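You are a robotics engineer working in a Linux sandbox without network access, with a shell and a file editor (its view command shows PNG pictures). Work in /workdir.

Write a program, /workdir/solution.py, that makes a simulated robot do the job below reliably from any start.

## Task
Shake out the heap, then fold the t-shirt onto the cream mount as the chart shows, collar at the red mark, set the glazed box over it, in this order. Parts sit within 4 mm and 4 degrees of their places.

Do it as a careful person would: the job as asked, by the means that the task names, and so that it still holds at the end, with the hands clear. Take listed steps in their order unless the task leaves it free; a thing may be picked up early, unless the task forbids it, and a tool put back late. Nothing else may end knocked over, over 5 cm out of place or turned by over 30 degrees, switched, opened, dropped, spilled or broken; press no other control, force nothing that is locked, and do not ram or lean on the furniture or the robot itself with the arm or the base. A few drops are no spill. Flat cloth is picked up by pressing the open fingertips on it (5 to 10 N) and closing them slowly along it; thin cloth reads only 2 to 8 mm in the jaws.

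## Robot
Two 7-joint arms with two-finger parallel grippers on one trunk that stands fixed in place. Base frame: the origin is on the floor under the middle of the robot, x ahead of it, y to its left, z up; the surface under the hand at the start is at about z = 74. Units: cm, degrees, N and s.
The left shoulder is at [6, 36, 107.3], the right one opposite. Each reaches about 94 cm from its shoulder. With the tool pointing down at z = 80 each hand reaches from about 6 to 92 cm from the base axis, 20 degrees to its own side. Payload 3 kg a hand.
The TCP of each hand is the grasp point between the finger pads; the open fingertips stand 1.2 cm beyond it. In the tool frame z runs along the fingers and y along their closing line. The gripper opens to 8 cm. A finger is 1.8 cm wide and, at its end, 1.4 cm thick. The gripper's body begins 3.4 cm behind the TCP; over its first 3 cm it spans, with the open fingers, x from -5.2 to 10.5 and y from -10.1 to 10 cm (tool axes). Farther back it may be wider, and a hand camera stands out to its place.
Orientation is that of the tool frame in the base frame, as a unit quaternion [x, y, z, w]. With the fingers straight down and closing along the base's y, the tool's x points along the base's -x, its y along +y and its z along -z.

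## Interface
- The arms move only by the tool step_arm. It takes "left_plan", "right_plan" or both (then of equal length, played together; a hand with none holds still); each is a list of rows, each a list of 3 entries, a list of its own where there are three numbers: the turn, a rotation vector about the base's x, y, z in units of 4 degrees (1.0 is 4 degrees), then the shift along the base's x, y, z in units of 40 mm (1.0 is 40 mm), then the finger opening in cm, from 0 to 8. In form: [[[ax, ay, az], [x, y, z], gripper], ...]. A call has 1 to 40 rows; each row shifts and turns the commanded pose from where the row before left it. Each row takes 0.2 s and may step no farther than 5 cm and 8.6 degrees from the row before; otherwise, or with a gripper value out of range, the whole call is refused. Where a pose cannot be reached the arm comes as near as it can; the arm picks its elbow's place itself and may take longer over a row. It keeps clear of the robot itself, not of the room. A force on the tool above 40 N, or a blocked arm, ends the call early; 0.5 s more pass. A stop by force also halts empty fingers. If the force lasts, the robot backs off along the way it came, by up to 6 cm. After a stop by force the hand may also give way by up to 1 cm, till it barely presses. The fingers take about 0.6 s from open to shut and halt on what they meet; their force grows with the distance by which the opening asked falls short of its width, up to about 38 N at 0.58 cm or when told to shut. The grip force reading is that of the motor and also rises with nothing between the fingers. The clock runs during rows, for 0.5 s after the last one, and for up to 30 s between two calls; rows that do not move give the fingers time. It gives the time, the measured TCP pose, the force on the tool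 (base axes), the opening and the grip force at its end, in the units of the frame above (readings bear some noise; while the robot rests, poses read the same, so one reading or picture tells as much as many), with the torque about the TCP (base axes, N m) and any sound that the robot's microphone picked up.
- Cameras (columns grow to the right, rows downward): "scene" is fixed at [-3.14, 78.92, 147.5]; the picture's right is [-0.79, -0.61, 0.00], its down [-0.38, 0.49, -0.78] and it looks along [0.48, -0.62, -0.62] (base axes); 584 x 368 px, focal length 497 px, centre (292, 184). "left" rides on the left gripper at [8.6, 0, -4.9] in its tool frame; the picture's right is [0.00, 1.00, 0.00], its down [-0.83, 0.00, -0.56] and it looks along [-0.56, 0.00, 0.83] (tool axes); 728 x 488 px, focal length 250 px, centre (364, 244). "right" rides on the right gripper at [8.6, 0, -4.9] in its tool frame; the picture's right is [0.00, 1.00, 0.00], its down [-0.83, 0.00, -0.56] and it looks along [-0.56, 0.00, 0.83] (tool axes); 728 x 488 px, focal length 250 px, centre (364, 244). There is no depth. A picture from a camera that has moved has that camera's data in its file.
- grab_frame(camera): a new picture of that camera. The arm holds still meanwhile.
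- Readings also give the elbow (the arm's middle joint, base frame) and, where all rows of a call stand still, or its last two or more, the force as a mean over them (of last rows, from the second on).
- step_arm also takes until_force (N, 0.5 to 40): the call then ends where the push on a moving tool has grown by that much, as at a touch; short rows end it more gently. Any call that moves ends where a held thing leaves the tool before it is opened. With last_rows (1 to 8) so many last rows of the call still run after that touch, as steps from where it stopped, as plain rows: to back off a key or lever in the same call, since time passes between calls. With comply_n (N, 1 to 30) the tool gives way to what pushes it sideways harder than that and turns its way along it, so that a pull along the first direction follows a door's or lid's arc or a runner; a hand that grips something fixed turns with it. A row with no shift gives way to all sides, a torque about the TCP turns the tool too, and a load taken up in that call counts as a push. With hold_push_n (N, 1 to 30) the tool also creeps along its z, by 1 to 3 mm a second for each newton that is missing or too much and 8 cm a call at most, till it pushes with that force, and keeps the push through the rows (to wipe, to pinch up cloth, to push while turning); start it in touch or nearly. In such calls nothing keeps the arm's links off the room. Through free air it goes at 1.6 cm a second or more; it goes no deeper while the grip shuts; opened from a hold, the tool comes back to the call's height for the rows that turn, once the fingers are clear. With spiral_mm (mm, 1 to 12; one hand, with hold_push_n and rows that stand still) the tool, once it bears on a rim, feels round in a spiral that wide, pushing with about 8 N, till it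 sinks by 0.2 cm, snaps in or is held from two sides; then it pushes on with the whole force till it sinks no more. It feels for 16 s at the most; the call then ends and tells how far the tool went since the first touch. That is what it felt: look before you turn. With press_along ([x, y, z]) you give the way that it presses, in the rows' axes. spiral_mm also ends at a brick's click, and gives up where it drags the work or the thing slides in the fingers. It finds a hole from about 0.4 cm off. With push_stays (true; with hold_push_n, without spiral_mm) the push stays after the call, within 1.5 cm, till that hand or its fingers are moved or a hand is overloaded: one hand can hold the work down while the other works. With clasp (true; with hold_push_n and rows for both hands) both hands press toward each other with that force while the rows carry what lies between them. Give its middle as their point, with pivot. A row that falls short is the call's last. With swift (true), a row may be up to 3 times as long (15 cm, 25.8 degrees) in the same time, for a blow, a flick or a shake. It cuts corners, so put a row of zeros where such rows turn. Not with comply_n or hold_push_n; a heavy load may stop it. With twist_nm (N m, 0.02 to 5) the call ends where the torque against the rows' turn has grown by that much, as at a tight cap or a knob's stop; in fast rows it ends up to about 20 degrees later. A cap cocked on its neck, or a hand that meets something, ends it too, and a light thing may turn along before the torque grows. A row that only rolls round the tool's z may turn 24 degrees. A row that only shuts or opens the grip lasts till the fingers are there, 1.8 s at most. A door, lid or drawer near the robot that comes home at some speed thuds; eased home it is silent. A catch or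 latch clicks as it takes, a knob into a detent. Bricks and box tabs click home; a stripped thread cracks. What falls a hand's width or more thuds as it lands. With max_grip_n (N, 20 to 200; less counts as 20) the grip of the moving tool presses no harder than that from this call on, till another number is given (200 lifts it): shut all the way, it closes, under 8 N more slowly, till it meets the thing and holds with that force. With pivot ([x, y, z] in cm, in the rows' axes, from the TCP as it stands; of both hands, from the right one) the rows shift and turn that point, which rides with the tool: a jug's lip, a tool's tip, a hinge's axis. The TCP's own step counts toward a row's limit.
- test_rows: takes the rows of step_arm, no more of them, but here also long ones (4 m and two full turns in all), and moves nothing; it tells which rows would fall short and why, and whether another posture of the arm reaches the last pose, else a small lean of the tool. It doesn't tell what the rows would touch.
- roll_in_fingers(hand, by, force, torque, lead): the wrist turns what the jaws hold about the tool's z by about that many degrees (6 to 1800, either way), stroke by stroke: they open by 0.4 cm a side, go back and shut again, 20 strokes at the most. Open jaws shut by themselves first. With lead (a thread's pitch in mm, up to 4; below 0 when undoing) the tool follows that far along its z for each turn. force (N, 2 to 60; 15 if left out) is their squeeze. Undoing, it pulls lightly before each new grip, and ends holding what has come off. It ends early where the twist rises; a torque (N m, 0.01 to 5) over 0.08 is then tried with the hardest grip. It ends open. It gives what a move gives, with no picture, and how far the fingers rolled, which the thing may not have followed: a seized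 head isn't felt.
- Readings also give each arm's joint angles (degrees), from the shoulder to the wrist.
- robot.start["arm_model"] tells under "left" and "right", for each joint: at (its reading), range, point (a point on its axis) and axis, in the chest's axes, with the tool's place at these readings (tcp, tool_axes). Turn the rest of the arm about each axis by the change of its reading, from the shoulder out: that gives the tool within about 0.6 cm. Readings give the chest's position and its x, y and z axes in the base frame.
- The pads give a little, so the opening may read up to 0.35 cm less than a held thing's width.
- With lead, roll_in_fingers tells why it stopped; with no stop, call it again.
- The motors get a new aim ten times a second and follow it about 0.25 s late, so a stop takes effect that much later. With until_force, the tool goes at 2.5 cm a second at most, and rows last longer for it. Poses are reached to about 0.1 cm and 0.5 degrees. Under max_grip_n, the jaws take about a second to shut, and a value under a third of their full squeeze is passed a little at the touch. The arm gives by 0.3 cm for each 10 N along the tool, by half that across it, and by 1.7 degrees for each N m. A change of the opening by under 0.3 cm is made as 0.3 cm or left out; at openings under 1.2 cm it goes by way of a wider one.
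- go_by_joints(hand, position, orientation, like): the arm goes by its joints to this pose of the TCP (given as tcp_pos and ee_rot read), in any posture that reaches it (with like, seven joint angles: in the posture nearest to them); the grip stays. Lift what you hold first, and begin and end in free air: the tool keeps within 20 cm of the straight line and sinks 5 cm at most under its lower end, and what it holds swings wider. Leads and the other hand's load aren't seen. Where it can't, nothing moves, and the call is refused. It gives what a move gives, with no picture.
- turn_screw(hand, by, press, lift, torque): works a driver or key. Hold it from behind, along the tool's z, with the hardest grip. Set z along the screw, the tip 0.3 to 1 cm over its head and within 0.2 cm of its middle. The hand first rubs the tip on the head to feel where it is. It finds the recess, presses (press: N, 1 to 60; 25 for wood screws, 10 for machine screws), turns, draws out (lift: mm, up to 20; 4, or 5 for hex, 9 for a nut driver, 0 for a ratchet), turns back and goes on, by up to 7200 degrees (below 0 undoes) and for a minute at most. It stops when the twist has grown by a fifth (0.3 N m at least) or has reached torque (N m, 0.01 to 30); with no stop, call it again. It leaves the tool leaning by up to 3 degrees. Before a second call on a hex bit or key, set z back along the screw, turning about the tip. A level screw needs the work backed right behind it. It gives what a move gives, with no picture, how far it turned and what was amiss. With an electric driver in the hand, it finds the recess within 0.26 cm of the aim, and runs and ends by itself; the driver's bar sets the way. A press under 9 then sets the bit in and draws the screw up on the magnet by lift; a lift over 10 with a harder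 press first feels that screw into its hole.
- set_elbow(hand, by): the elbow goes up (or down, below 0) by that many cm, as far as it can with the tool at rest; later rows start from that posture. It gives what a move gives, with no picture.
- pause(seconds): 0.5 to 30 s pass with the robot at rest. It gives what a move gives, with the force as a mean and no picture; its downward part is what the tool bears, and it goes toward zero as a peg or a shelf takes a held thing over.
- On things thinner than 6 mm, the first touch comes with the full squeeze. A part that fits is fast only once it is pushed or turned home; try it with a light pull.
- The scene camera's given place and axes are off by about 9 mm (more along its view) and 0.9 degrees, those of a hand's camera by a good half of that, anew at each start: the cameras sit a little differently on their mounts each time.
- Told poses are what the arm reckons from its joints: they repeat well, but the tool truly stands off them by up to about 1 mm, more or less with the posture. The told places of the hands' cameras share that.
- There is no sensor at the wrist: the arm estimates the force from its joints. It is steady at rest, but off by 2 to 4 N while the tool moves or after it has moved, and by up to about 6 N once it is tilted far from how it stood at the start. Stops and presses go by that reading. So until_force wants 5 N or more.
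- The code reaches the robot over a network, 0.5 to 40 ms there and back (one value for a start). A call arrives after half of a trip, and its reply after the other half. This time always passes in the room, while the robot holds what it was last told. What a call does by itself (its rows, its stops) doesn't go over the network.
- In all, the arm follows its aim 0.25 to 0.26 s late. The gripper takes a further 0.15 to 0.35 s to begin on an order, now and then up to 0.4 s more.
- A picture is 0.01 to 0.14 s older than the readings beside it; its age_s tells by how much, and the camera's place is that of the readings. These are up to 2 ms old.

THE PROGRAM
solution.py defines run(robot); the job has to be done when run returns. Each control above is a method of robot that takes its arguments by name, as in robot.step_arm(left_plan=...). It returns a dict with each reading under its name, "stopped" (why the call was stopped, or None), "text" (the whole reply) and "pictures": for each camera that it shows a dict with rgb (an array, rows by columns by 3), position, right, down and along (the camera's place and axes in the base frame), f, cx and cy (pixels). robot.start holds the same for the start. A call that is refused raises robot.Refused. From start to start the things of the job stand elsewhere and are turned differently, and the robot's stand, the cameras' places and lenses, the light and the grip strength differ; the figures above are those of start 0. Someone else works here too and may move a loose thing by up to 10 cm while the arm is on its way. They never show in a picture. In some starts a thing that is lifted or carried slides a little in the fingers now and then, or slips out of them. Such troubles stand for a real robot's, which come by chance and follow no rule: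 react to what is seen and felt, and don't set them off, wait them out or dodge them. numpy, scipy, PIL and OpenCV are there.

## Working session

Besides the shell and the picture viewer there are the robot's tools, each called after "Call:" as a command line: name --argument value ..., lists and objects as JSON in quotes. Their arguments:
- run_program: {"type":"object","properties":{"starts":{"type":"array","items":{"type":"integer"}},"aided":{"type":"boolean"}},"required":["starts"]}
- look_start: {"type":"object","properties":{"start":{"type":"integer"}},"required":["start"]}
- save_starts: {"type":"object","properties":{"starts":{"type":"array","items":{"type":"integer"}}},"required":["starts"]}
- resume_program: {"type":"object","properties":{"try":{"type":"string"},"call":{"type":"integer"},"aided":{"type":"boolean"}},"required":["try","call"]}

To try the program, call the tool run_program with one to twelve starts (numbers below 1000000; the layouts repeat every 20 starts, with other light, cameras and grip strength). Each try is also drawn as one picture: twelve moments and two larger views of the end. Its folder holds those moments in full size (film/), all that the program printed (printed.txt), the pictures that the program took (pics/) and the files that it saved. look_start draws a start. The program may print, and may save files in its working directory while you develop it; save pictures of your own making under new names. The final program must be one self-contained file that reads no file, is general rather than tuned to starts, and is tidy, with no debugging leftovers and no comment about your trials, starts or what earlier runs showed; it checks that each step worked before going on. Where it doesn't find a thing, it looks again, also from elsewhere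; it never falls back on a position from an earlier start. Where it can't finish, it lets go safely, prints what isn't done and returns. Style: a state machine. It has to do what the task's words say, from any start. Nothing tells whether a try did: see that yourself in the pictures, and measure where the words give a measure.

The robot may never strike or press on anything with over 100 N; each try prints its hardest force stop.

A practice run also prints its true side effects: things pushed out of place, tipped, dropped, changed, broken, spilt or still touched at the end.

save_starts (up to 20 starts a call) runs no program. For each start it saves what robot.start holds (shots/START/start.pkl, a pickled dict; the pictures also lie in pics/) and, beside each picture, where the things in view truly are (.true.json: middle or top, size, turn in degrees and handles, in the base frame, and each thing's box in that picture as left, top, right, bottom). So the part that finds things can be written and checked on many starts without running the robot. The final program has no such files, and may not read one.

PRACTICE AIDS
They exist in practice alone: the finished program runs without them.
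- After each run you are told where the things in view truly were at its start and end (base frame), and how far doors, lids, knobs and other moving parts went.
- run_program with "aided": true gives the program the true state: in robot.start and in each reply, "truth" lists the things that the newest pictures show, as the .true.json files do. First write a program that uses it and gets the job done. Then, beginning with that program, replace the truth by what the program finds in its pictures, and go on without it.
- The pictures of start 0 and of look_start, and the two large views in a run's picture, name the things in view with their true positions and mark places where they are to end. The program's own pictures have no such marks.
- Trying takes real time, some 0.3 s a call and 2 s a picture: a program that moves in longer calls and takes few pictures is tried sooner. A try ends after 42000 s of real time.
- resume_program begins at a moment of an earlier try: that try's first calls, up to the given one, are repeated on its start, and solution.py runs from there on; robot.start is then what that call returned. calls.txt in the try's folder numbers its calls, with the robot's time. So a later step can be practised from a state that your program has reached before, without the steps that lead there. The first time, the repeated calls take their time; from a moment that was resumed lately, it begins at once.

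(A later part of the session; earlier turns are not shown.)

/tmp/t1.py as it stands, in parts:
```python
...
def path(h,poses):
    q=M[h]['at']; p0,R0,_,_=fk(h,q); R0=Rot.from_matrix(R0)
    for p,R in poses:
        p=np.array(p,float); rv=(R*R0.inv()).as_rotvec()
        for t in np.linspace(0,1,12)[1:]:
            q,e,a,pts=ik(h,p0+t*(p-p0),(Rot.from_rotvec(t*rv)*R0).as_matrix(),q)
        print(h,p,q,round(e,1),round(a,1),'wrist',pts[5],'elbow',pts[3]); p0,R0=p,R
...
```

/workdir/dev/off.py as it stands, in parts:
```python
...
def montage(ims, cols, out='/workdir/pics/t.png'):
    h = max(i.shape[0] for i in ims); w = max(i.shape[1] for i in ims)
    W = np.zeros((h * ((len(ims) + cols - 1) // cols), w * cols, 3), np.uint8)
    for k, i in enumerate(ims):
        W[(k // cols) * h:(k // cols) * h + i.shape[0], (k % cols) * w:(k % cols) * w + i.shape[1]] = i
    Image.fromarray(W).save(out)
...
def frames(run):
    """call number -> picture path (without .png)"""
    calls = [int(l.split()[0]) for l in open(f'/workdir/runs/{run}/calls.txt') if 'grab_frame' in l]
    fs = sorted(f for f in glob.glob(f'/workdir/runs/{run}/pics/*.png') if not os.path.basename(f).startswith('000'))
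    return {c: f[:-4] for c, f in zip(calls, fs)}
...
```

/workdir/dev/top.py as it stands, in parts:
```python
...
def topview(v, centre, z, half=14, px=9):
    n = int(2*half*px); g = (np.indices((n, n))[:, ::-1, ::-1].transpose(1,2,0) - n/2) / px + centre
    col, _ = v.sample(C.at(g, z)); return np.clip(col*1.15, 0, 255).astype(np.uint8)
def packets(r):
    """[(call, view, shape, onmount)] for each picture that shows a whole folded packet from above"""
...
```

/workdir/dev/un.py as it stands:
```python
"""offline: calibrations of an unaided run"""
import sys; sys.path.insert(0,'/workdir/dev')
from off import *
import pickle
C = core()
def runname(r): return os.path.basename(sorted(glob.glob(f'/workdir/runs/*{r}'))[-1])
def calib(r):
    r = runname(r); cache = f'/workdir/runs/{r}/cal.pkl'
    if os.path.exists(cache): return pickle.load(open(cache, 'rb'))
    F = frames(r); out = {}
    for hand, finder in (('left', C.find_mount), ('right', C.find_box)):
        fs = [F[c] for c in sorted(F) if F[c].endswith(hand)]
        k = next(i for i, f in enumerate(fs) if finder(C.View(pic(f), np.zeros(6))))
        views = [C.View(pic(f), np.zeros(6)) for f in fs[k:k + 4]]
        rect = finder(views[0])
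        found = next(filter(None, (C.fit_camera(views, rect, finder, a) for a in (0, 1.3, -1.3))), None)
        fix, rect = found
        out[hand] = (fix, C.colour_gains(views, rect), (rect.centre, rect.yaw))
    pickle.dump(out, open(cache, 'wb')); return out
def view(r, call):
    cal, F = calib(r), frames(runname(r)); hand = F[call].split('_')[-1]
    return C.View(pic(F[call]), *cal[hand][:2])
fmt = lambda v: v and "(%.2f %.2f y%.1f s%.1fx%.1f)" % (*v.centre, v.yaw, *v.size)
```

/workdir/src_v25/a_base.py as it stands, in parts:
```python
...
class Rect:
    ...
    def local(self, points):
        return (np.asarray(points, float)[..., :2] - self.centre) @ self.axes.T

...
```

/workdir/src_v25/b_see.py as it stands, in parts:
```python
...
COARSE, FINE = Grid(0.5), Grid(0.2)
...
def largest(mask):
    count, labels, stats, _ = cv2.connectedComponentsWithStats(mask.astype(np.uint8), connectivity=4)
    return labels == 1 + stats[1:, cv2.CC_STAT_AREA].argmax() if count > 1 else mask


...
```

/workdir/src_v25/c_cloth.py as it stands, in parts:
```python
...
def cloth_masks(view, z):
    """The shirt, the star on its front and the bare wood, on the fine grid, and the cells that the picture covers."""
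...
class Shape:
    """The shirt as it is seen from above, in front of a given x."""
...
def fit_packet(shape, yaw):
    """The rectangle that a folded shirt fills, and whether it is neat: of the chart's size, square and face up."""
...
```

View /workdir/pics/t.png

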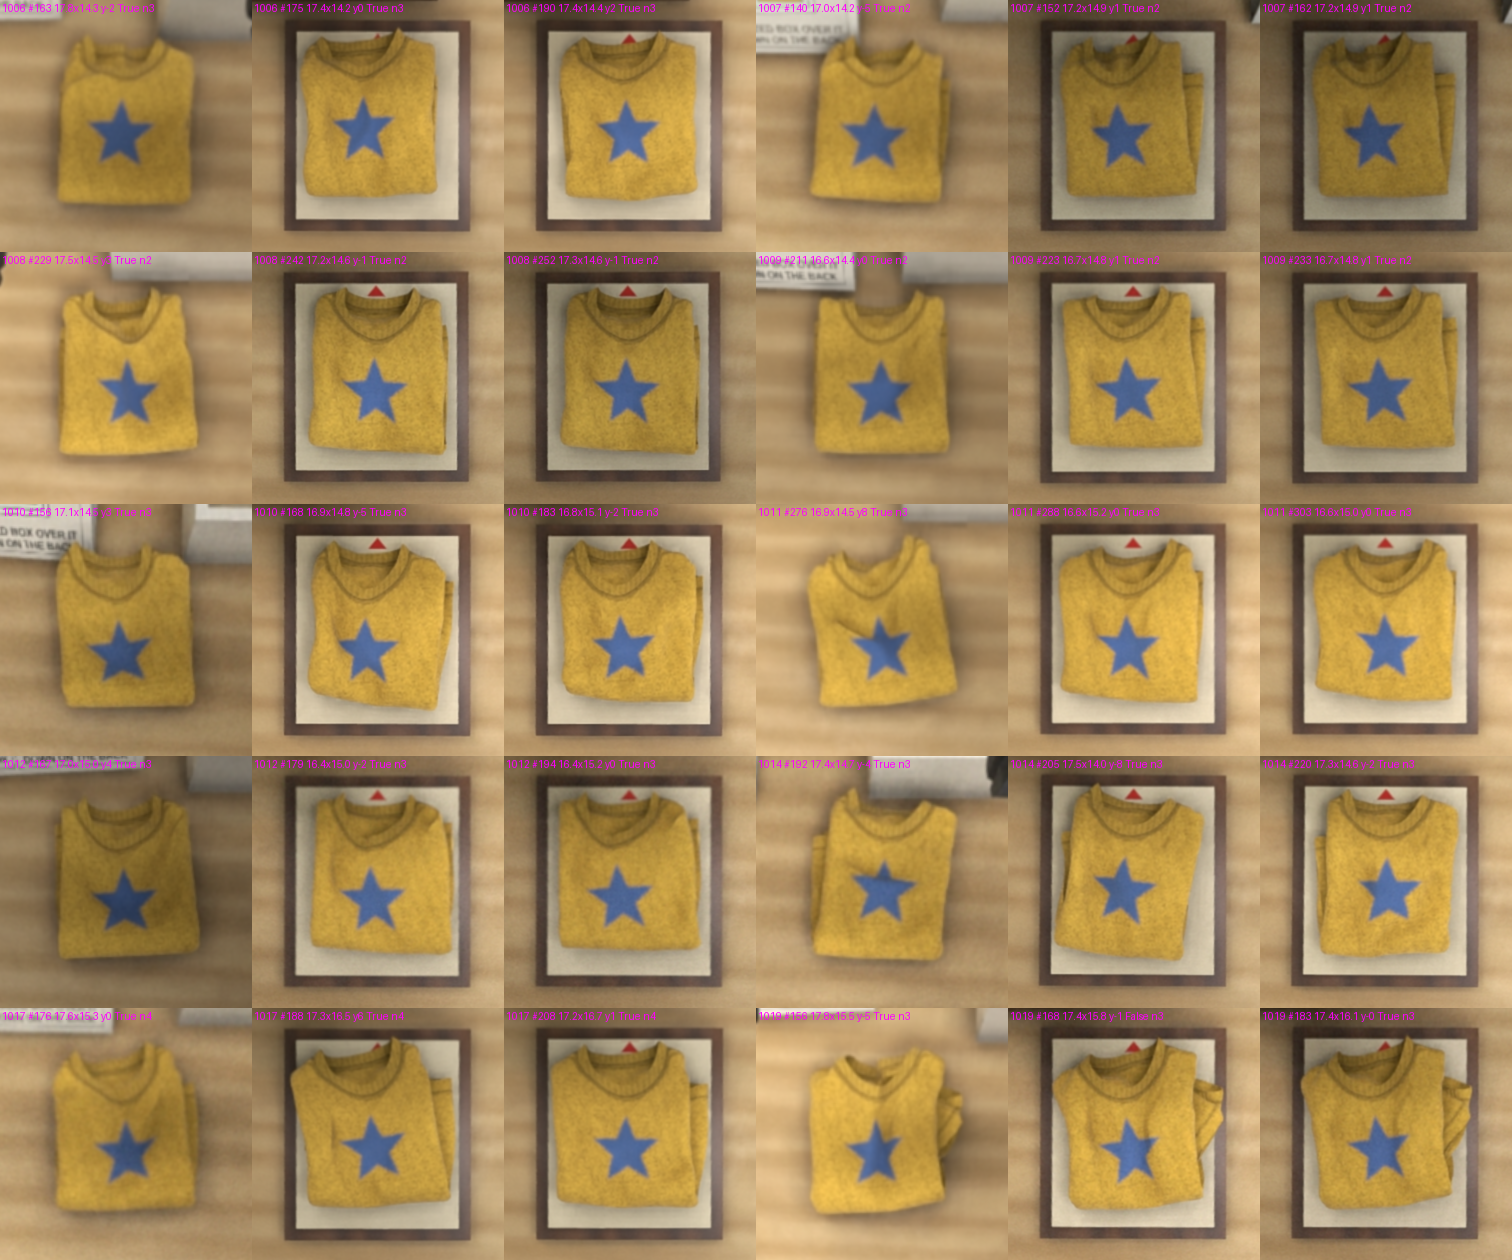

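```bash
cd /workdir; cat > /tmp/b.py <<'EOF'
import sys; sys.path.insert(0,'/workdir/dev')
from top import *
import pickle
T={'1006':(44.1,58.4,53.4,59.3),'1007':(43.9,59.2,53.1,60.7),'1008':(53.5,68.5,63.0,68.3),'1009':(48.9,63.6,57.8,64.0),'1010':(43.9,58.3,53.1,59.6),'1011':(44.3,63.6,52.5,62.8),'1012':(49.1,58.6,58.0,59.4),'1013':(54.3,59.2,55,50.8),'1014':(48.9,63.4,57.8,63.7),'1017':(43.7,59.2,53.2,59.4),'1018':None,'1019':(48.8,58.5,58.2,60.0)}
for r in T:
    P=packets(r)
    for c,v,s,on in P:
        rect,neat=C.fit_packet(s,0); loc=rect.local(s.outline)
        cloth,star,_,_=C.cloth_masks(v,s.z); sp=rect.local(C.FINE.points[C.largest(star&s.mask)]); sc=sp.mean(0)
        z=((sp-sc)@[1,1j]); ang=np.degrees(np.angle((z**5).sum()))/5
        out=(np.abs(loc)-np.array(rect.size)/2).max(0)
        print(r,c,'M' if on else ' ',fmt(rect),int(neat),'ptp',np.ptp(loc,axis=0).round(1),'out',out.round(1),'fill %.2f'%(s.area/np.prod(rect.size)),'star',sc.round(1),'a%.0f A%.0f'%(ang,s.star), 'cen',rect.local(s.centre).round(1), *(('TRUE',rect.local(np.array(T[r][:2])).round(1),rect.local(np.array(T[r][2:])).round(1)) if T[r] and c==P[-1][0] else ()))
EOF
python3 /tmp/b.py
```

```text
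1006 154   (50.64 -3.33 y-2.0 s17.7x14.2) 1 ptp [18.2 14.6] out [0.4 0.3] fill 0.99 star [-1.6  0.5] a0 A14 cen [-0.3 -0. ]
1006 157   (50.76 -3.33 y-1.6 s17.8x14.3) 1 ptp [18.1 14.5] out [0.2 0.1] fill 0.98 star [-1.4  0.5] a-1 A14 cen [-0.3 -0. ]
1006 163   (50.74 -3.35 y-1.9 s17.8x14.3) 1 ptp [18.1 14.6] out [0.2 0.2] fill 0.98 star [-1.3  0.5] a-0 A15 cen [-0.3 -0. ]
1006 175 M (44.90 59.30 y0.0 s17.4x14.2) 1 ptp [18.  14.8] out [0.6 0.4] fill 0.99 star [-1.5  0.7] a3 A14 cen [-0.1 -0. ]
1006 180 M (44.77 58.51 y1.9 s17.4x14.4) 1 ptp [18.2 14.9] out [0.4 0.3] fill 0.99 star [-1.8  0.1] a-0 A14 cen [-0.2 -0.1]
1006 190 M (44.72 58.53 y1.6 s17.4x14.4) 1 ptp [18.  14.9] out [0.3 0.3] fill 0.99 star [-1.8  0.1] a0 A14 cen [-0.1 -0.1] TRUE [-0.6 -0.1] [8.7 0.5]
1007 131   (46.77 -0.69 y2.4 s17.2x13.8) 1 ptp [17.9 14.3] out [0.6 0.3] fill 0.96 star [-2.3  0.9] a4 A14 cen [-0.3  0.1]
1007 134   (47.99 -0.48 y-4.6 s17.1x14.2) 1 ptp [17.7 14.6] out [0.5 0.2] fill 0.97 star [-1.9  0.8] a2 A14 cen [-0.3  0.1]
1007 140   (48.00 -0.51 y-4.8 s17.0x14.2) 1 ptp [17.7 14.6] out [0.5 0.2] fill 0.97 star [-1.9  0.8] a2 A14 cen [-0.3  0.1]
1007 152 M (44.88 58.48 y1.3 s17.2x14.9) 1 ptp [17.8 15.4] out [0.5 0.4] fill 0.94 star [-2.2  1.4] a6 A15 cen [-0.3  0.2]
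1007 162 M (44.86 58.49 y1.1 s17.2x14.9) 1 ptp [17.6 15.4] out [0.3 0.4] fill 0.94 star [-2.2  1.4] a6 A15 cen [-0.4  0.2] TRUE [-0.9  0.7] [8.3 2.1]
1008 220   (58.93 1.31 y2.8 s17.5x14.4) 1 ptp [17.7 15.2] out [0.2 0.4] fill 0.97 star [-2.5 -0.2] a-4 A12 cen [-0.5  0.1]
1008 223   (59.01 1.30 y3.2 s17.6x14.6) 1 ptp [17.9 15.2] out [0.2 0.3] fill 0.96 star [-2.5 -0.2] a-4 A13 cen [-0.5  0. ]
1008 229   (59.03 1.37 y2.9 s17.5x14.5) 1 ptp [17.9 15.2] out [0.2 0.4] fill 0.97 star [-2.5 -0.2] a-4 A13 cen [-0.5  0. ]
1008 242 M (54.41 68.29 y-1.0 s17.2x14.6) 1 ptp [18.  15.1] out [0.5 0.3] fill 0.99 star [-2.3  0.5] a2 A15 cen [-0.2  0. ]
1008 252 M (54.46 68.30 y-0.8 s17.3x14.6) 1 ptp [18.1 15.1] out [0.4 0.3] fill 0.99 star [-2.4  0.5] a2 A15 cen [-0.3  0. ] TRUE [-1.   0.2] [8.5 0.1]
1009 202   (54.30 0.20 y0.0 s15.8x14.4) 1 ptp [16.6 14.8] out [0.6 0.2] fill 1.00 star [-1.8  0.1] a1 A15 cen [-0.3  0. ]
1009 205   (54.70 0.20 y0.0 s16.6x14.4) 1 ptp [17.4 14.8] out [0.8 0.2] fill 1.00 star [-2.1  0.1] a1 A15 cen [-0.2 -0. ]
1009 211   (54.70 0.20 y0.0 s16.6x14.4) 1 ptp [17.6 14.8] out [0.8 0.2] fill 1.01 star [-2.1  0.1] a1 A15 cen [-0.2 -0. ]
1009 223 M (49.78 63.16 y0.7 s16.7x14.8) 1 ptp [17.2 15.6] out [0.4 0.6] fill 0.98 star [-2.3  0.8] a6 A15 cen [-0.1  0.1]
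1009 233 M (49.74 63.19 y0.8 s16.7x14.8) 1 ptp [17.2 15.6] out [0.5 0.5] fill 0.98 star [-2.4  0.7] a6 A15 cen [-0.1  0.1] TRUE [-0.8  0.4] [8.1 0.7]
1010 147   (52.79 -0.56 y2.8 s17.2x14.4) 1 ptp [18.1 14.7] out [0.7 0.2] fill 0.98 star [-3.   0.7] a3 A14 cen [-0.2  0. ]
1010 150   (52.84 -0.55 y2.8 s17.3x14.5) 1 ptp [18.2 14.9] out [0.8 0.3] fill 0.98 star [-3.   0.7] a3 A14 cen [-0.2  0. ]
1010 156   (52.74 -0.55 y3.1 s17.1x14.5) 1 ptp [18.1 14.8] out [0.8 0.1] fill 0.99 star [-2.9  0.7] a3 A14 cen [-0.2  0. ]
1010 168 M (44.23 58.05 y-5.4 s16.9x14.8) 1 ptp [17.6 15.7] out [0.6 0.6] fill 0.97 star [-2.8  1.4] a6 A14 cen [-0.1  0.2]
1010 173 M (44.70 58.27 y-2.2 s16.8x15.1) 1 ptp [17.4 15.7] out [0.4 0.4] fill 0.97 star [-3.   0.7] a7 A14 cen [-0.1  0.1]
1010 183 M (44.69 58.27 y-2.2 s16.8x15.1) 1 ptp [17.4 15.7] out [0.4 0.4] fill 0.97 star [-3.   0.7] a7 A14 cen [-0.1  0.1] TRUE [-0.8  0. ] [8.4 1.7]
1011 162   (51.71 -2.43 y1.6 s17.4x15.7) 0 ptp [18.3 18.3] out [0.7 2.4] fill 1.00 star [-2.5 -0. ] a-1 A13 cen [-0.1  0.1]
1011 165   (51.74 -2.38 y1.3 s17.5x15.6) 0 ptp [18.3 18.3] out [0.6 2.4] fill 1.01 star [-2.4  0. ] a-1 A13 cen [-0.1  0.1]
1011 171   (51.74 -2.44 y1.4 s17.5x15.5) 0 ptp [18.4 18.3] out [0.6 2.5] fill 1.01 star [-2.5 -0. ] a-1 A13 cen [-0.1  0.1]
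1011 173   (51.74 -2.38 y1.1 s17.5x15.6) 0 ptp [18.3 18.3] out [0.6 2.4] fill 1.00 star [-2.5 -0. ] a-1 A13 cen [-0.1  0.1]
1011 267   (47.76 0.07 y7.9 s15.7x14.4) 1 ptp [16.4 15. ] out [0.5 0.4] fill 0.99 star [-2.4  0.4] a1 A12 cen [-0.2 -0. ]
1011 270   (48.49 0.23 y8.2 s17.0x14.6) 1 ptp [17.9 15.2] out [0.7 0.4] fill 0.96 star [-2.7  0.1] a-1 A13 cen [-0.4 -0.1]
1011 276   (48.44 0.22 y8.3 s16.9x14.5) 1 ptp [17.9 15.2] out [0.8 0.4] fill 0.96 star [-2.7  0.1] a-1 A13 cen [-0.3 -0.1]
1011 288 M (44.48 63.70 y0.0 s16.6x15.2) 1 ptp [17.6 15.6] out [0.8 0.3] fill 0.96 star [-2.6  0.4] a1 A13 cen [-0.1 -0. ]
1011 293 M (44.58 63.55 y0.0 s16.8x14.9) 1 ptp [17.4 15.4] out [0.6 0.4] fill 0.96 star [-2.7 -0.2] a-1 A14 cen [-0.1 -0. ]
1011 303 M (44.62 63.50 y0.0 s16.6x15.0) 1 ptp [17.4 15.4] out [0.7 0.4] fill 0.96 star [-2.7 -0.2] a-1 A14 cen [-0.1 -0. ] TRUE [-0.3  0.1] [ 7.9 -0.7]
1012 158   (54.73 -0.15 y3.9 s16.9x15.1) 1 ptp [17.4 15.7] out [0.3 0.4] fill 0.98 star [-2.8  0.1] a-2 A14 cen [-0.4 -0.1]
1012 161   (54.75 -0.16 y4.2 s17.0x15.0) 1 ptp [17.4 15.6] out [0.3 0.3] fill 0.98 star [-2.8  0.2] a-2 A14 cen [-0.4 -0.1]
1012 167   (54.75 -0.20 y3.9 s17.0x15.0) 1 ptp [17.5 15.7] out [0.3 0.4] fill 0.98 star [-2.8  0.2] a-2 A14 cen [-0.4 -0. ]
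1012 179 M (49.54 57.93 y-2.0 s16.4x15.0) 1 ptp [16.9 15.5] out [0.4 0.3] fill 0.99 star [-2.7  1. ] a6 A14 cen [-0.2  0. ]
1012 184 M (49.80 58.60 y0.0 s16.4x15.2) 1 ptp [17.  15.4] out [0.4 0.2] fill 0.99 star [-2.8  0.9] a6 A14 cen [-0.2  0. ]
1012 194 M (49.80 58.60 y0.0 s16.4x15.2) 1 ptp [17.  15.4] out [0.4 0.2] fill 0.99 star [-2.7  0.9] a6 A14 cen [-0.2  0.1] TRUE [-0.7 -0. ] [8.2 0.8]
1013 122   (58.47 -2.50 y13.5 s16.1x15.1) 1 ptp [16.5 15.8] out [0.3 0.4] fill 0.98 star [-2.8  0. ] a-4 A14 cen [-0.2 -0. ]
1013 125   (58.43 -2.56 y12.8 s16.1x15.3) 1 ptp [16.7 15.7] out [0.6 0.3] fill 0.98 star [-2.7  0. ] a-3 A14 cen [-0.1 -0. ]
1013 131   (58.48 -2.51 y12.5 s16.2x15.3) 1 ptp [16.7 15.7] out [0.5 0.3] fill 0.97 star [-2.8 -0. ] a-3 A14 cen [-0.2 -0. ]
1013 145   (58.15 -1.15 y14.4 s16.2x15.0) 1 ptp [16.8 15.7] out [0.3 0.5] fill 0.97 star [-2.6  0.4] a0 A13 cen [-0.1 -0.1]
1013 157 M (54.99 56.52 y32.6 s18.3x16.1) 0 ptp [21.6 19.2] out [2.1 2.2] fill 0.92 star [-0.7  4.7] a-36 A10 cen [-0.7  0.5]
1013 162 M (54.25 58.70 y38.2 s20.4x15.0) 0 ptp [21.9 16.5] out [0.8 0.9] fill 0.89 star [2.  4.1] a4 A9 cen [-0.7  0.1]
1013 167 M (54.07 59.02 y21.9 s19.8x15.0) 1 ptp [21.1 16.3] out [0.9 1.1] fill 0.91 star [1.8 3.7] a3 A9 cen [-0.5 -0.3]
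1013 172 M (54.46 58.84 y14.5 s19.6x15.0) 1 ptp [20.6 16.3] out [0.7 1. ] fill 0.91 star [1.4 4. ] a-6 A12 cen [-0.6 -0.3]
1013 177 M (54.43 58.76 y10.8 s19.2x15.1) 1 ptp [20.3 16.3] out [0.6 0.9] fill 0.91 star [1.5 4.1] a-5 A11 cen [-0.4 -0.3]
1013 182 M (54.58 58.61 y8.3 s19.0x15.1) 1 ptp [20.  16.2] out [0.6 0.7] fill 0.91 star [1.2 4.2] a-10 A13 cen [-0.4 -0.2]
1013 187 M (54.53 58.51 y6.7 s18.8x15.2) 1 ptp [19.6 16.2] out [0.5 0.5] fill 0.90 star [1.  4.3] a-12 A13 cen [-0.4 -0.1]
1013 192 M (54.44 58.48 y4.4 s18.6x15.1) 1 ptp [19.3 16.2] out [0.4 0.5] fill 0.91 star [1.2 4.3] a-14 A14 cen [-0.2 -0.1]
1013 202 M (54.49 58.57 y4.8 s18.5x15.3) 1 ptp [19.3 16.1] out [0.4 0.5] fill 0.90 star [1.2 4.3] a-14 A13 cen [-0.3 -0.2] TRUE [-0.1  0.6] [-0.1 -7.8]
1014 183   (55.28 -3.46 y-4.0 s17.3x14.7) 1 ptp [18.1 15.5] out [0.7 0.6] fill 0.96 star [-1.5 -0.5] a-2 A14 cen [-0.3 -0.2]
1014 186   (55.28 -3.46 y-4.0 s17.3x14.7) 1 ptp [18.3 15.5] out [0.8 0.6] fill 0.96 star [-1.4 -0.4] a-2 A14 cen [-0.3 -0.1]
1014 192   (55.26 -3.45 y-4.5 s17.4x14.7) 1 ptp [18.3 15.6] out [0.8 0.5] fill 0.96 star [-1.4 -0.4] a-2 A14 cen [-0.3 -0.2]
1014 205 M (49.37 63.93 y-8.3 s17.5x14.0) 1 ptp [18.3 15.2] out [0.7 0.9] fill 0.99 star [-1.8  0.3] a2 A14 cen [-0.1  0.1]
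1014 210 M (49.27 63.42 y-1.9 s17.1x14.6) 1 ptp [18.  15.6] out [0.6 0.6] fill 0.98 star [-1.8 -0.5] a4 A15 cen [-0.1 -0.1]
1014 220 M (49.36 63.45 y-1.6 s17.3x14.6) 1 ptp [18.  15.6] out [0.5 0.6] fill 0.98 star [-1.9 -0.5] a3 A15 cen [-0.1 -0.1] TRUE [-0.5 -0.1] [8.4 0.5]
1017 167   (47.77 -1.25 y0.0 s17.6x15.3) 1 ptp [18.  15.8] out [0.4 0.4] fill 0.94 star [-2.8  0. ] a3 A12 cen [-0.5  0.1]
1017 170   (47.77 -1.25 y0.0 s17.6x15.3) 1 ptp [18.2 15.8] out [0.4 0.4] fill 0.94 star [-2.9  0. ] a4 A12 cen [-0.5  0.2]
1017 176   (47.77 -1.25 y0.0 s17.6x15.3) 1 ptp [18.  15.8] out [0.4 0.4] fill 0.95 star [-2.8  0. ] a4 A12 cen [-0.5  0.2]
1017 188 M (44.80 58.65 y6.3 s17.3x16.5) 1 ptp [18.2 17.4] out [0.7 0.6] fill 0.95 star [-2.5  0.5] a2 A14 cen [-0.2  0.2]
1017 193 M (44.72 58.42 y3.9 s17.2x16.6) 1 ptp [17.9 17.3] out [0.5 0.5] fill 0.95 star [-2.6  0.5] a1 A14 cen [-0.2  0.3]
1017 198 M (44.78 58.40 y0.0 s17.2x16.6) 1 ptp [17.8 17. ] out [0.4 0.3] fill 0.95 star [-2.7  0.5] a2 A14 cen [-0.3  0.2]
1017 208 M (44.74 58.36 y0.7 s17.2x16.7) 1 ptp [17.8 17. ] out [0.4 0.3] fill 0.94 star [-2.6  0.6] a1 A14 cen [-0.2  0.2] TRUE [-1.   0.9] [8.5 0.9]
1018 160   (53.94 -4.18 y-4.8 s16.8x16.0) 1 ptp [18.1 17.7] out [0.8 0.9] fill 0.99 star [-1.3  0.3] a-9 A15 cen [-0.  -0.3]
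1018 163   (53.92 -4.18 y-4.8 s16.9x16.0) 1 ptp [18.1 17.6] out [0.8 0.9] fill 0.98 star [-1.2  0.4] a-8 A15 cen [-0.  -0.3]
1018 169   (53.93 -4.15 y-4.2 s16.9x16.0) 1 ptp [18.2 17.5] out [0.8 0.8] fill 0.98 star [-1.2  0.4] a-9 A15 cen [-0.  -0.3]
1018 182 M (49.39 63.43 y-6.3 s17.1x15.7) 0 ptp [18.6 17.6] out [0.8 1.6] fill 0.97 star [-1.7  1.3] a-2 A14 cen [-0.2 -0. ]
1018 190   (61.73 65.81 y10.8 s14.0x16.2) 0 ptp [15.4 17.7] out [1.  0.8] fill 0.96 star [0.7 0.6] a-7 A13 cen [-0.   0.2]
1018 197   (62.25 66.15 y10.8 s13.7x16.6) 0 ptp [15.2 17.7] out [0.9 0.8] fill 0.92 star [1.6 0.1] a-16 A12 cen [-0.  -0.1]
1018 199   (62.48 66.21 y8.1 s13.1x16.5) 0 ptp [14.6 17.3] out [1.  0.5] fill 0.90 star [2.6 0.5] a-13 A12 cen [-0.1 -0.1]
1018 343   (54.75 -0.50 y9.1 s17.6x14.9) 1 ptp [18.1 15.4] out [0.3 0.3] fill 0.96 star [-2.2  0.6] a2 A14 cen [-0.5  0.1]
1018 346   (54.65 -0.52 y9.3 s17.4x15.0) 1 ptp [17.9 15.4] out [0.3 0.3] fill 0.96 star [-2.1  0.7] a2 A14 cen [-0.4  0.1]
1018 352   (54.66 -0.51 y9.3 s17.4x15.0) 1 ptp [17.9 15.4] out [0.3 0.3] fill 0.96 star [-2.1  0.7] a2 A14 cen [-0.4  0.1]
1018 366   (61.83 9.58 y-55.1 s17.5x10.6) 0 ptp [20.3 14.8] out [2.2 2.6] fill 1.00 star [-2.   2.4] a23 A11 cen [-1.6  0.3]
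1018 368   (61.73 9.47 y-49.9 s17.9x10.8) 0 ptp [19.9 14.8] out [1.5 3.2] fill 0.94 star [-1.7  2.6] a20 A10 cen [-1.4  0.5]
1018 376   (61.98 8.36 y-44.6 s17.8x12.0) 0 ptp [19.2 15. ] out [1.1 2.1] fill 0.93 star [-1.4  2.1] a14 A13 cen [-1.3  0.4]
1018 384   (62.07 7.50 y-42.0 s17.8x12.4) 0 ptp [19.2 15.2] out [1.1 1.8] fill 0.94 star [-1.3  1.7] a13 A13 cen [-1.2  0.2]
1018 392   (62.23 6.75 y-36.8 s17.6x13.2) 1 ptp [18.9 15.4] out [0.9 1.2] fill 0.93 star [-1.3  1.2] a10 A14 cen [-1.1  0. ]
1018 400   (62.13 6.11 y-30.9 s17.4x14.1) 1 ptp [18.6 15.6] out [0.7 0.7] fill 0.92 star [-1.1  0.8] a6 A13 cen [-0.9 -0.1]
1018 522   (56.09 1.24 y5.1 s17.2x14.3) 1 ptp [17.7 14.9] out [0.3 0.5] fill 0.99 star [-1.3  1. ] a3 A15 cen [-0.2  0. ]
1018 525   (56.15 1.22 y6.1 s17.3x14.3) 1 ptp [17.9 14.8] out [0.4 0.4] fill 0.99 star [-1.3  1. ] a3 A15 cen [-0.2  0. ]
1018 531   (56.08 1.25 y5.7 s17.2x14.3) 1 ptp [17.9 14.8] out [0.3 0.4] fill 1.00 star [-1.3  1. ] a3 A15 cen [-0.2  0. ]
1018 720   (55.61 0.53 y-1.9 s16.7x14.3) 1 ptp [17.4 14.8] out [0.6 0.3] fill 0.99 star [-2.4  0.1] a2 A14 cen [-0.2 -0.1]
1018 723   (55.73 0.54 y-2.4 s16.9x14.3) 1 ptp [17.8 14.7] out [0.8 0.3] fill 0.98 star [-2.4  0.1] a2 A15 cen [-0.3 -0.1]
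1018 729   (55.73 0.52 y-2.1 s16.9x14.3) 1 ptp [17.8 14.8] out [0.8 0.3] fill 0.98 star [-2.4  0.1] a2 A15 cen [-0.3 -0.1]
1019 147   (54.58 3.63 y-5.0 s17.6x15.5) 1 ptp [18.9 17. ] out [0.7 1. ] fill 0.92 star [-2.8  0.4] a9 A12 cen [-0.3 -0.1]
1019 150   (54.56 3.64 y-5.2 s17.6x15.5) 1 ptp [18.7 17. ] out [0.7 1. ] fill 0.92 star [-2.8  0.4] a9 A12 cen [-0.3 -0. ]
1019 156   (54.64 3.63 y-5.0 s17.8x15.5) 1 ptp [18.8 17. ] out [0.7 1. ] fill 0.92 star [-2.8  0.4] a8 A12 cen [-0.3 -0. ]
1019 168 M (49.52 57.79 y-0.6 s17.4x15.8) 0 ptp [18.5 18.6] out [1.  1.6] fill 0.96 star [-2.7  0.9] a10 A14 cen [0.  0.2]
1019 173 M (49.70 58.25 y-0.0 s17.4x16.1) 1 ptp [18.6 18.6] out [1.  1.3] fill 0.95 star [-2.6  0.8] a10 A14 cen [0.  0.2]
1019 183 M (49.70 58.25 y-0.0 s17.4x16.1) 1 ptp [18.6 18.6] out [1.  1.3] fill 0.95 star [-2.6  0.8] a9 A14 cen [0.1 0.2] TRUE [-0.9  0.2] [8.5 1.8]
```

```bash
cd /workdir; cat > /tmp/c.py <<'EOF'
import sys; sys.path.insert(0,'/workdir/dev')
from top import *
ims=[]
for r,last in (('1011',162),('1018',160),('1019',147),('1013',122)):
    F=frames(runname(r)); m=calib(r)['left'][2][0]
    cs=[c for c in sorted(F) if c<=last and view(r,c).position[2]>108 and c>40][-5:]
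    for c in cs:
        v=view(r,c); s=C.Shape(v,C.TABLE+0.8,m[0]+20)
        im=Image.fromarray(topview(v,(s.points.min(0)+s.points.max(0))/2,s.z,half=22,px=6.5)); ImageDraw.Draw(im).text((2,2),f'{r} #{c}',fill=(255,0,255)); ims.append(np.array(im))
montage(ims,5)
EOF
python3 /tmp/c.py
```

```text
(no output)
```

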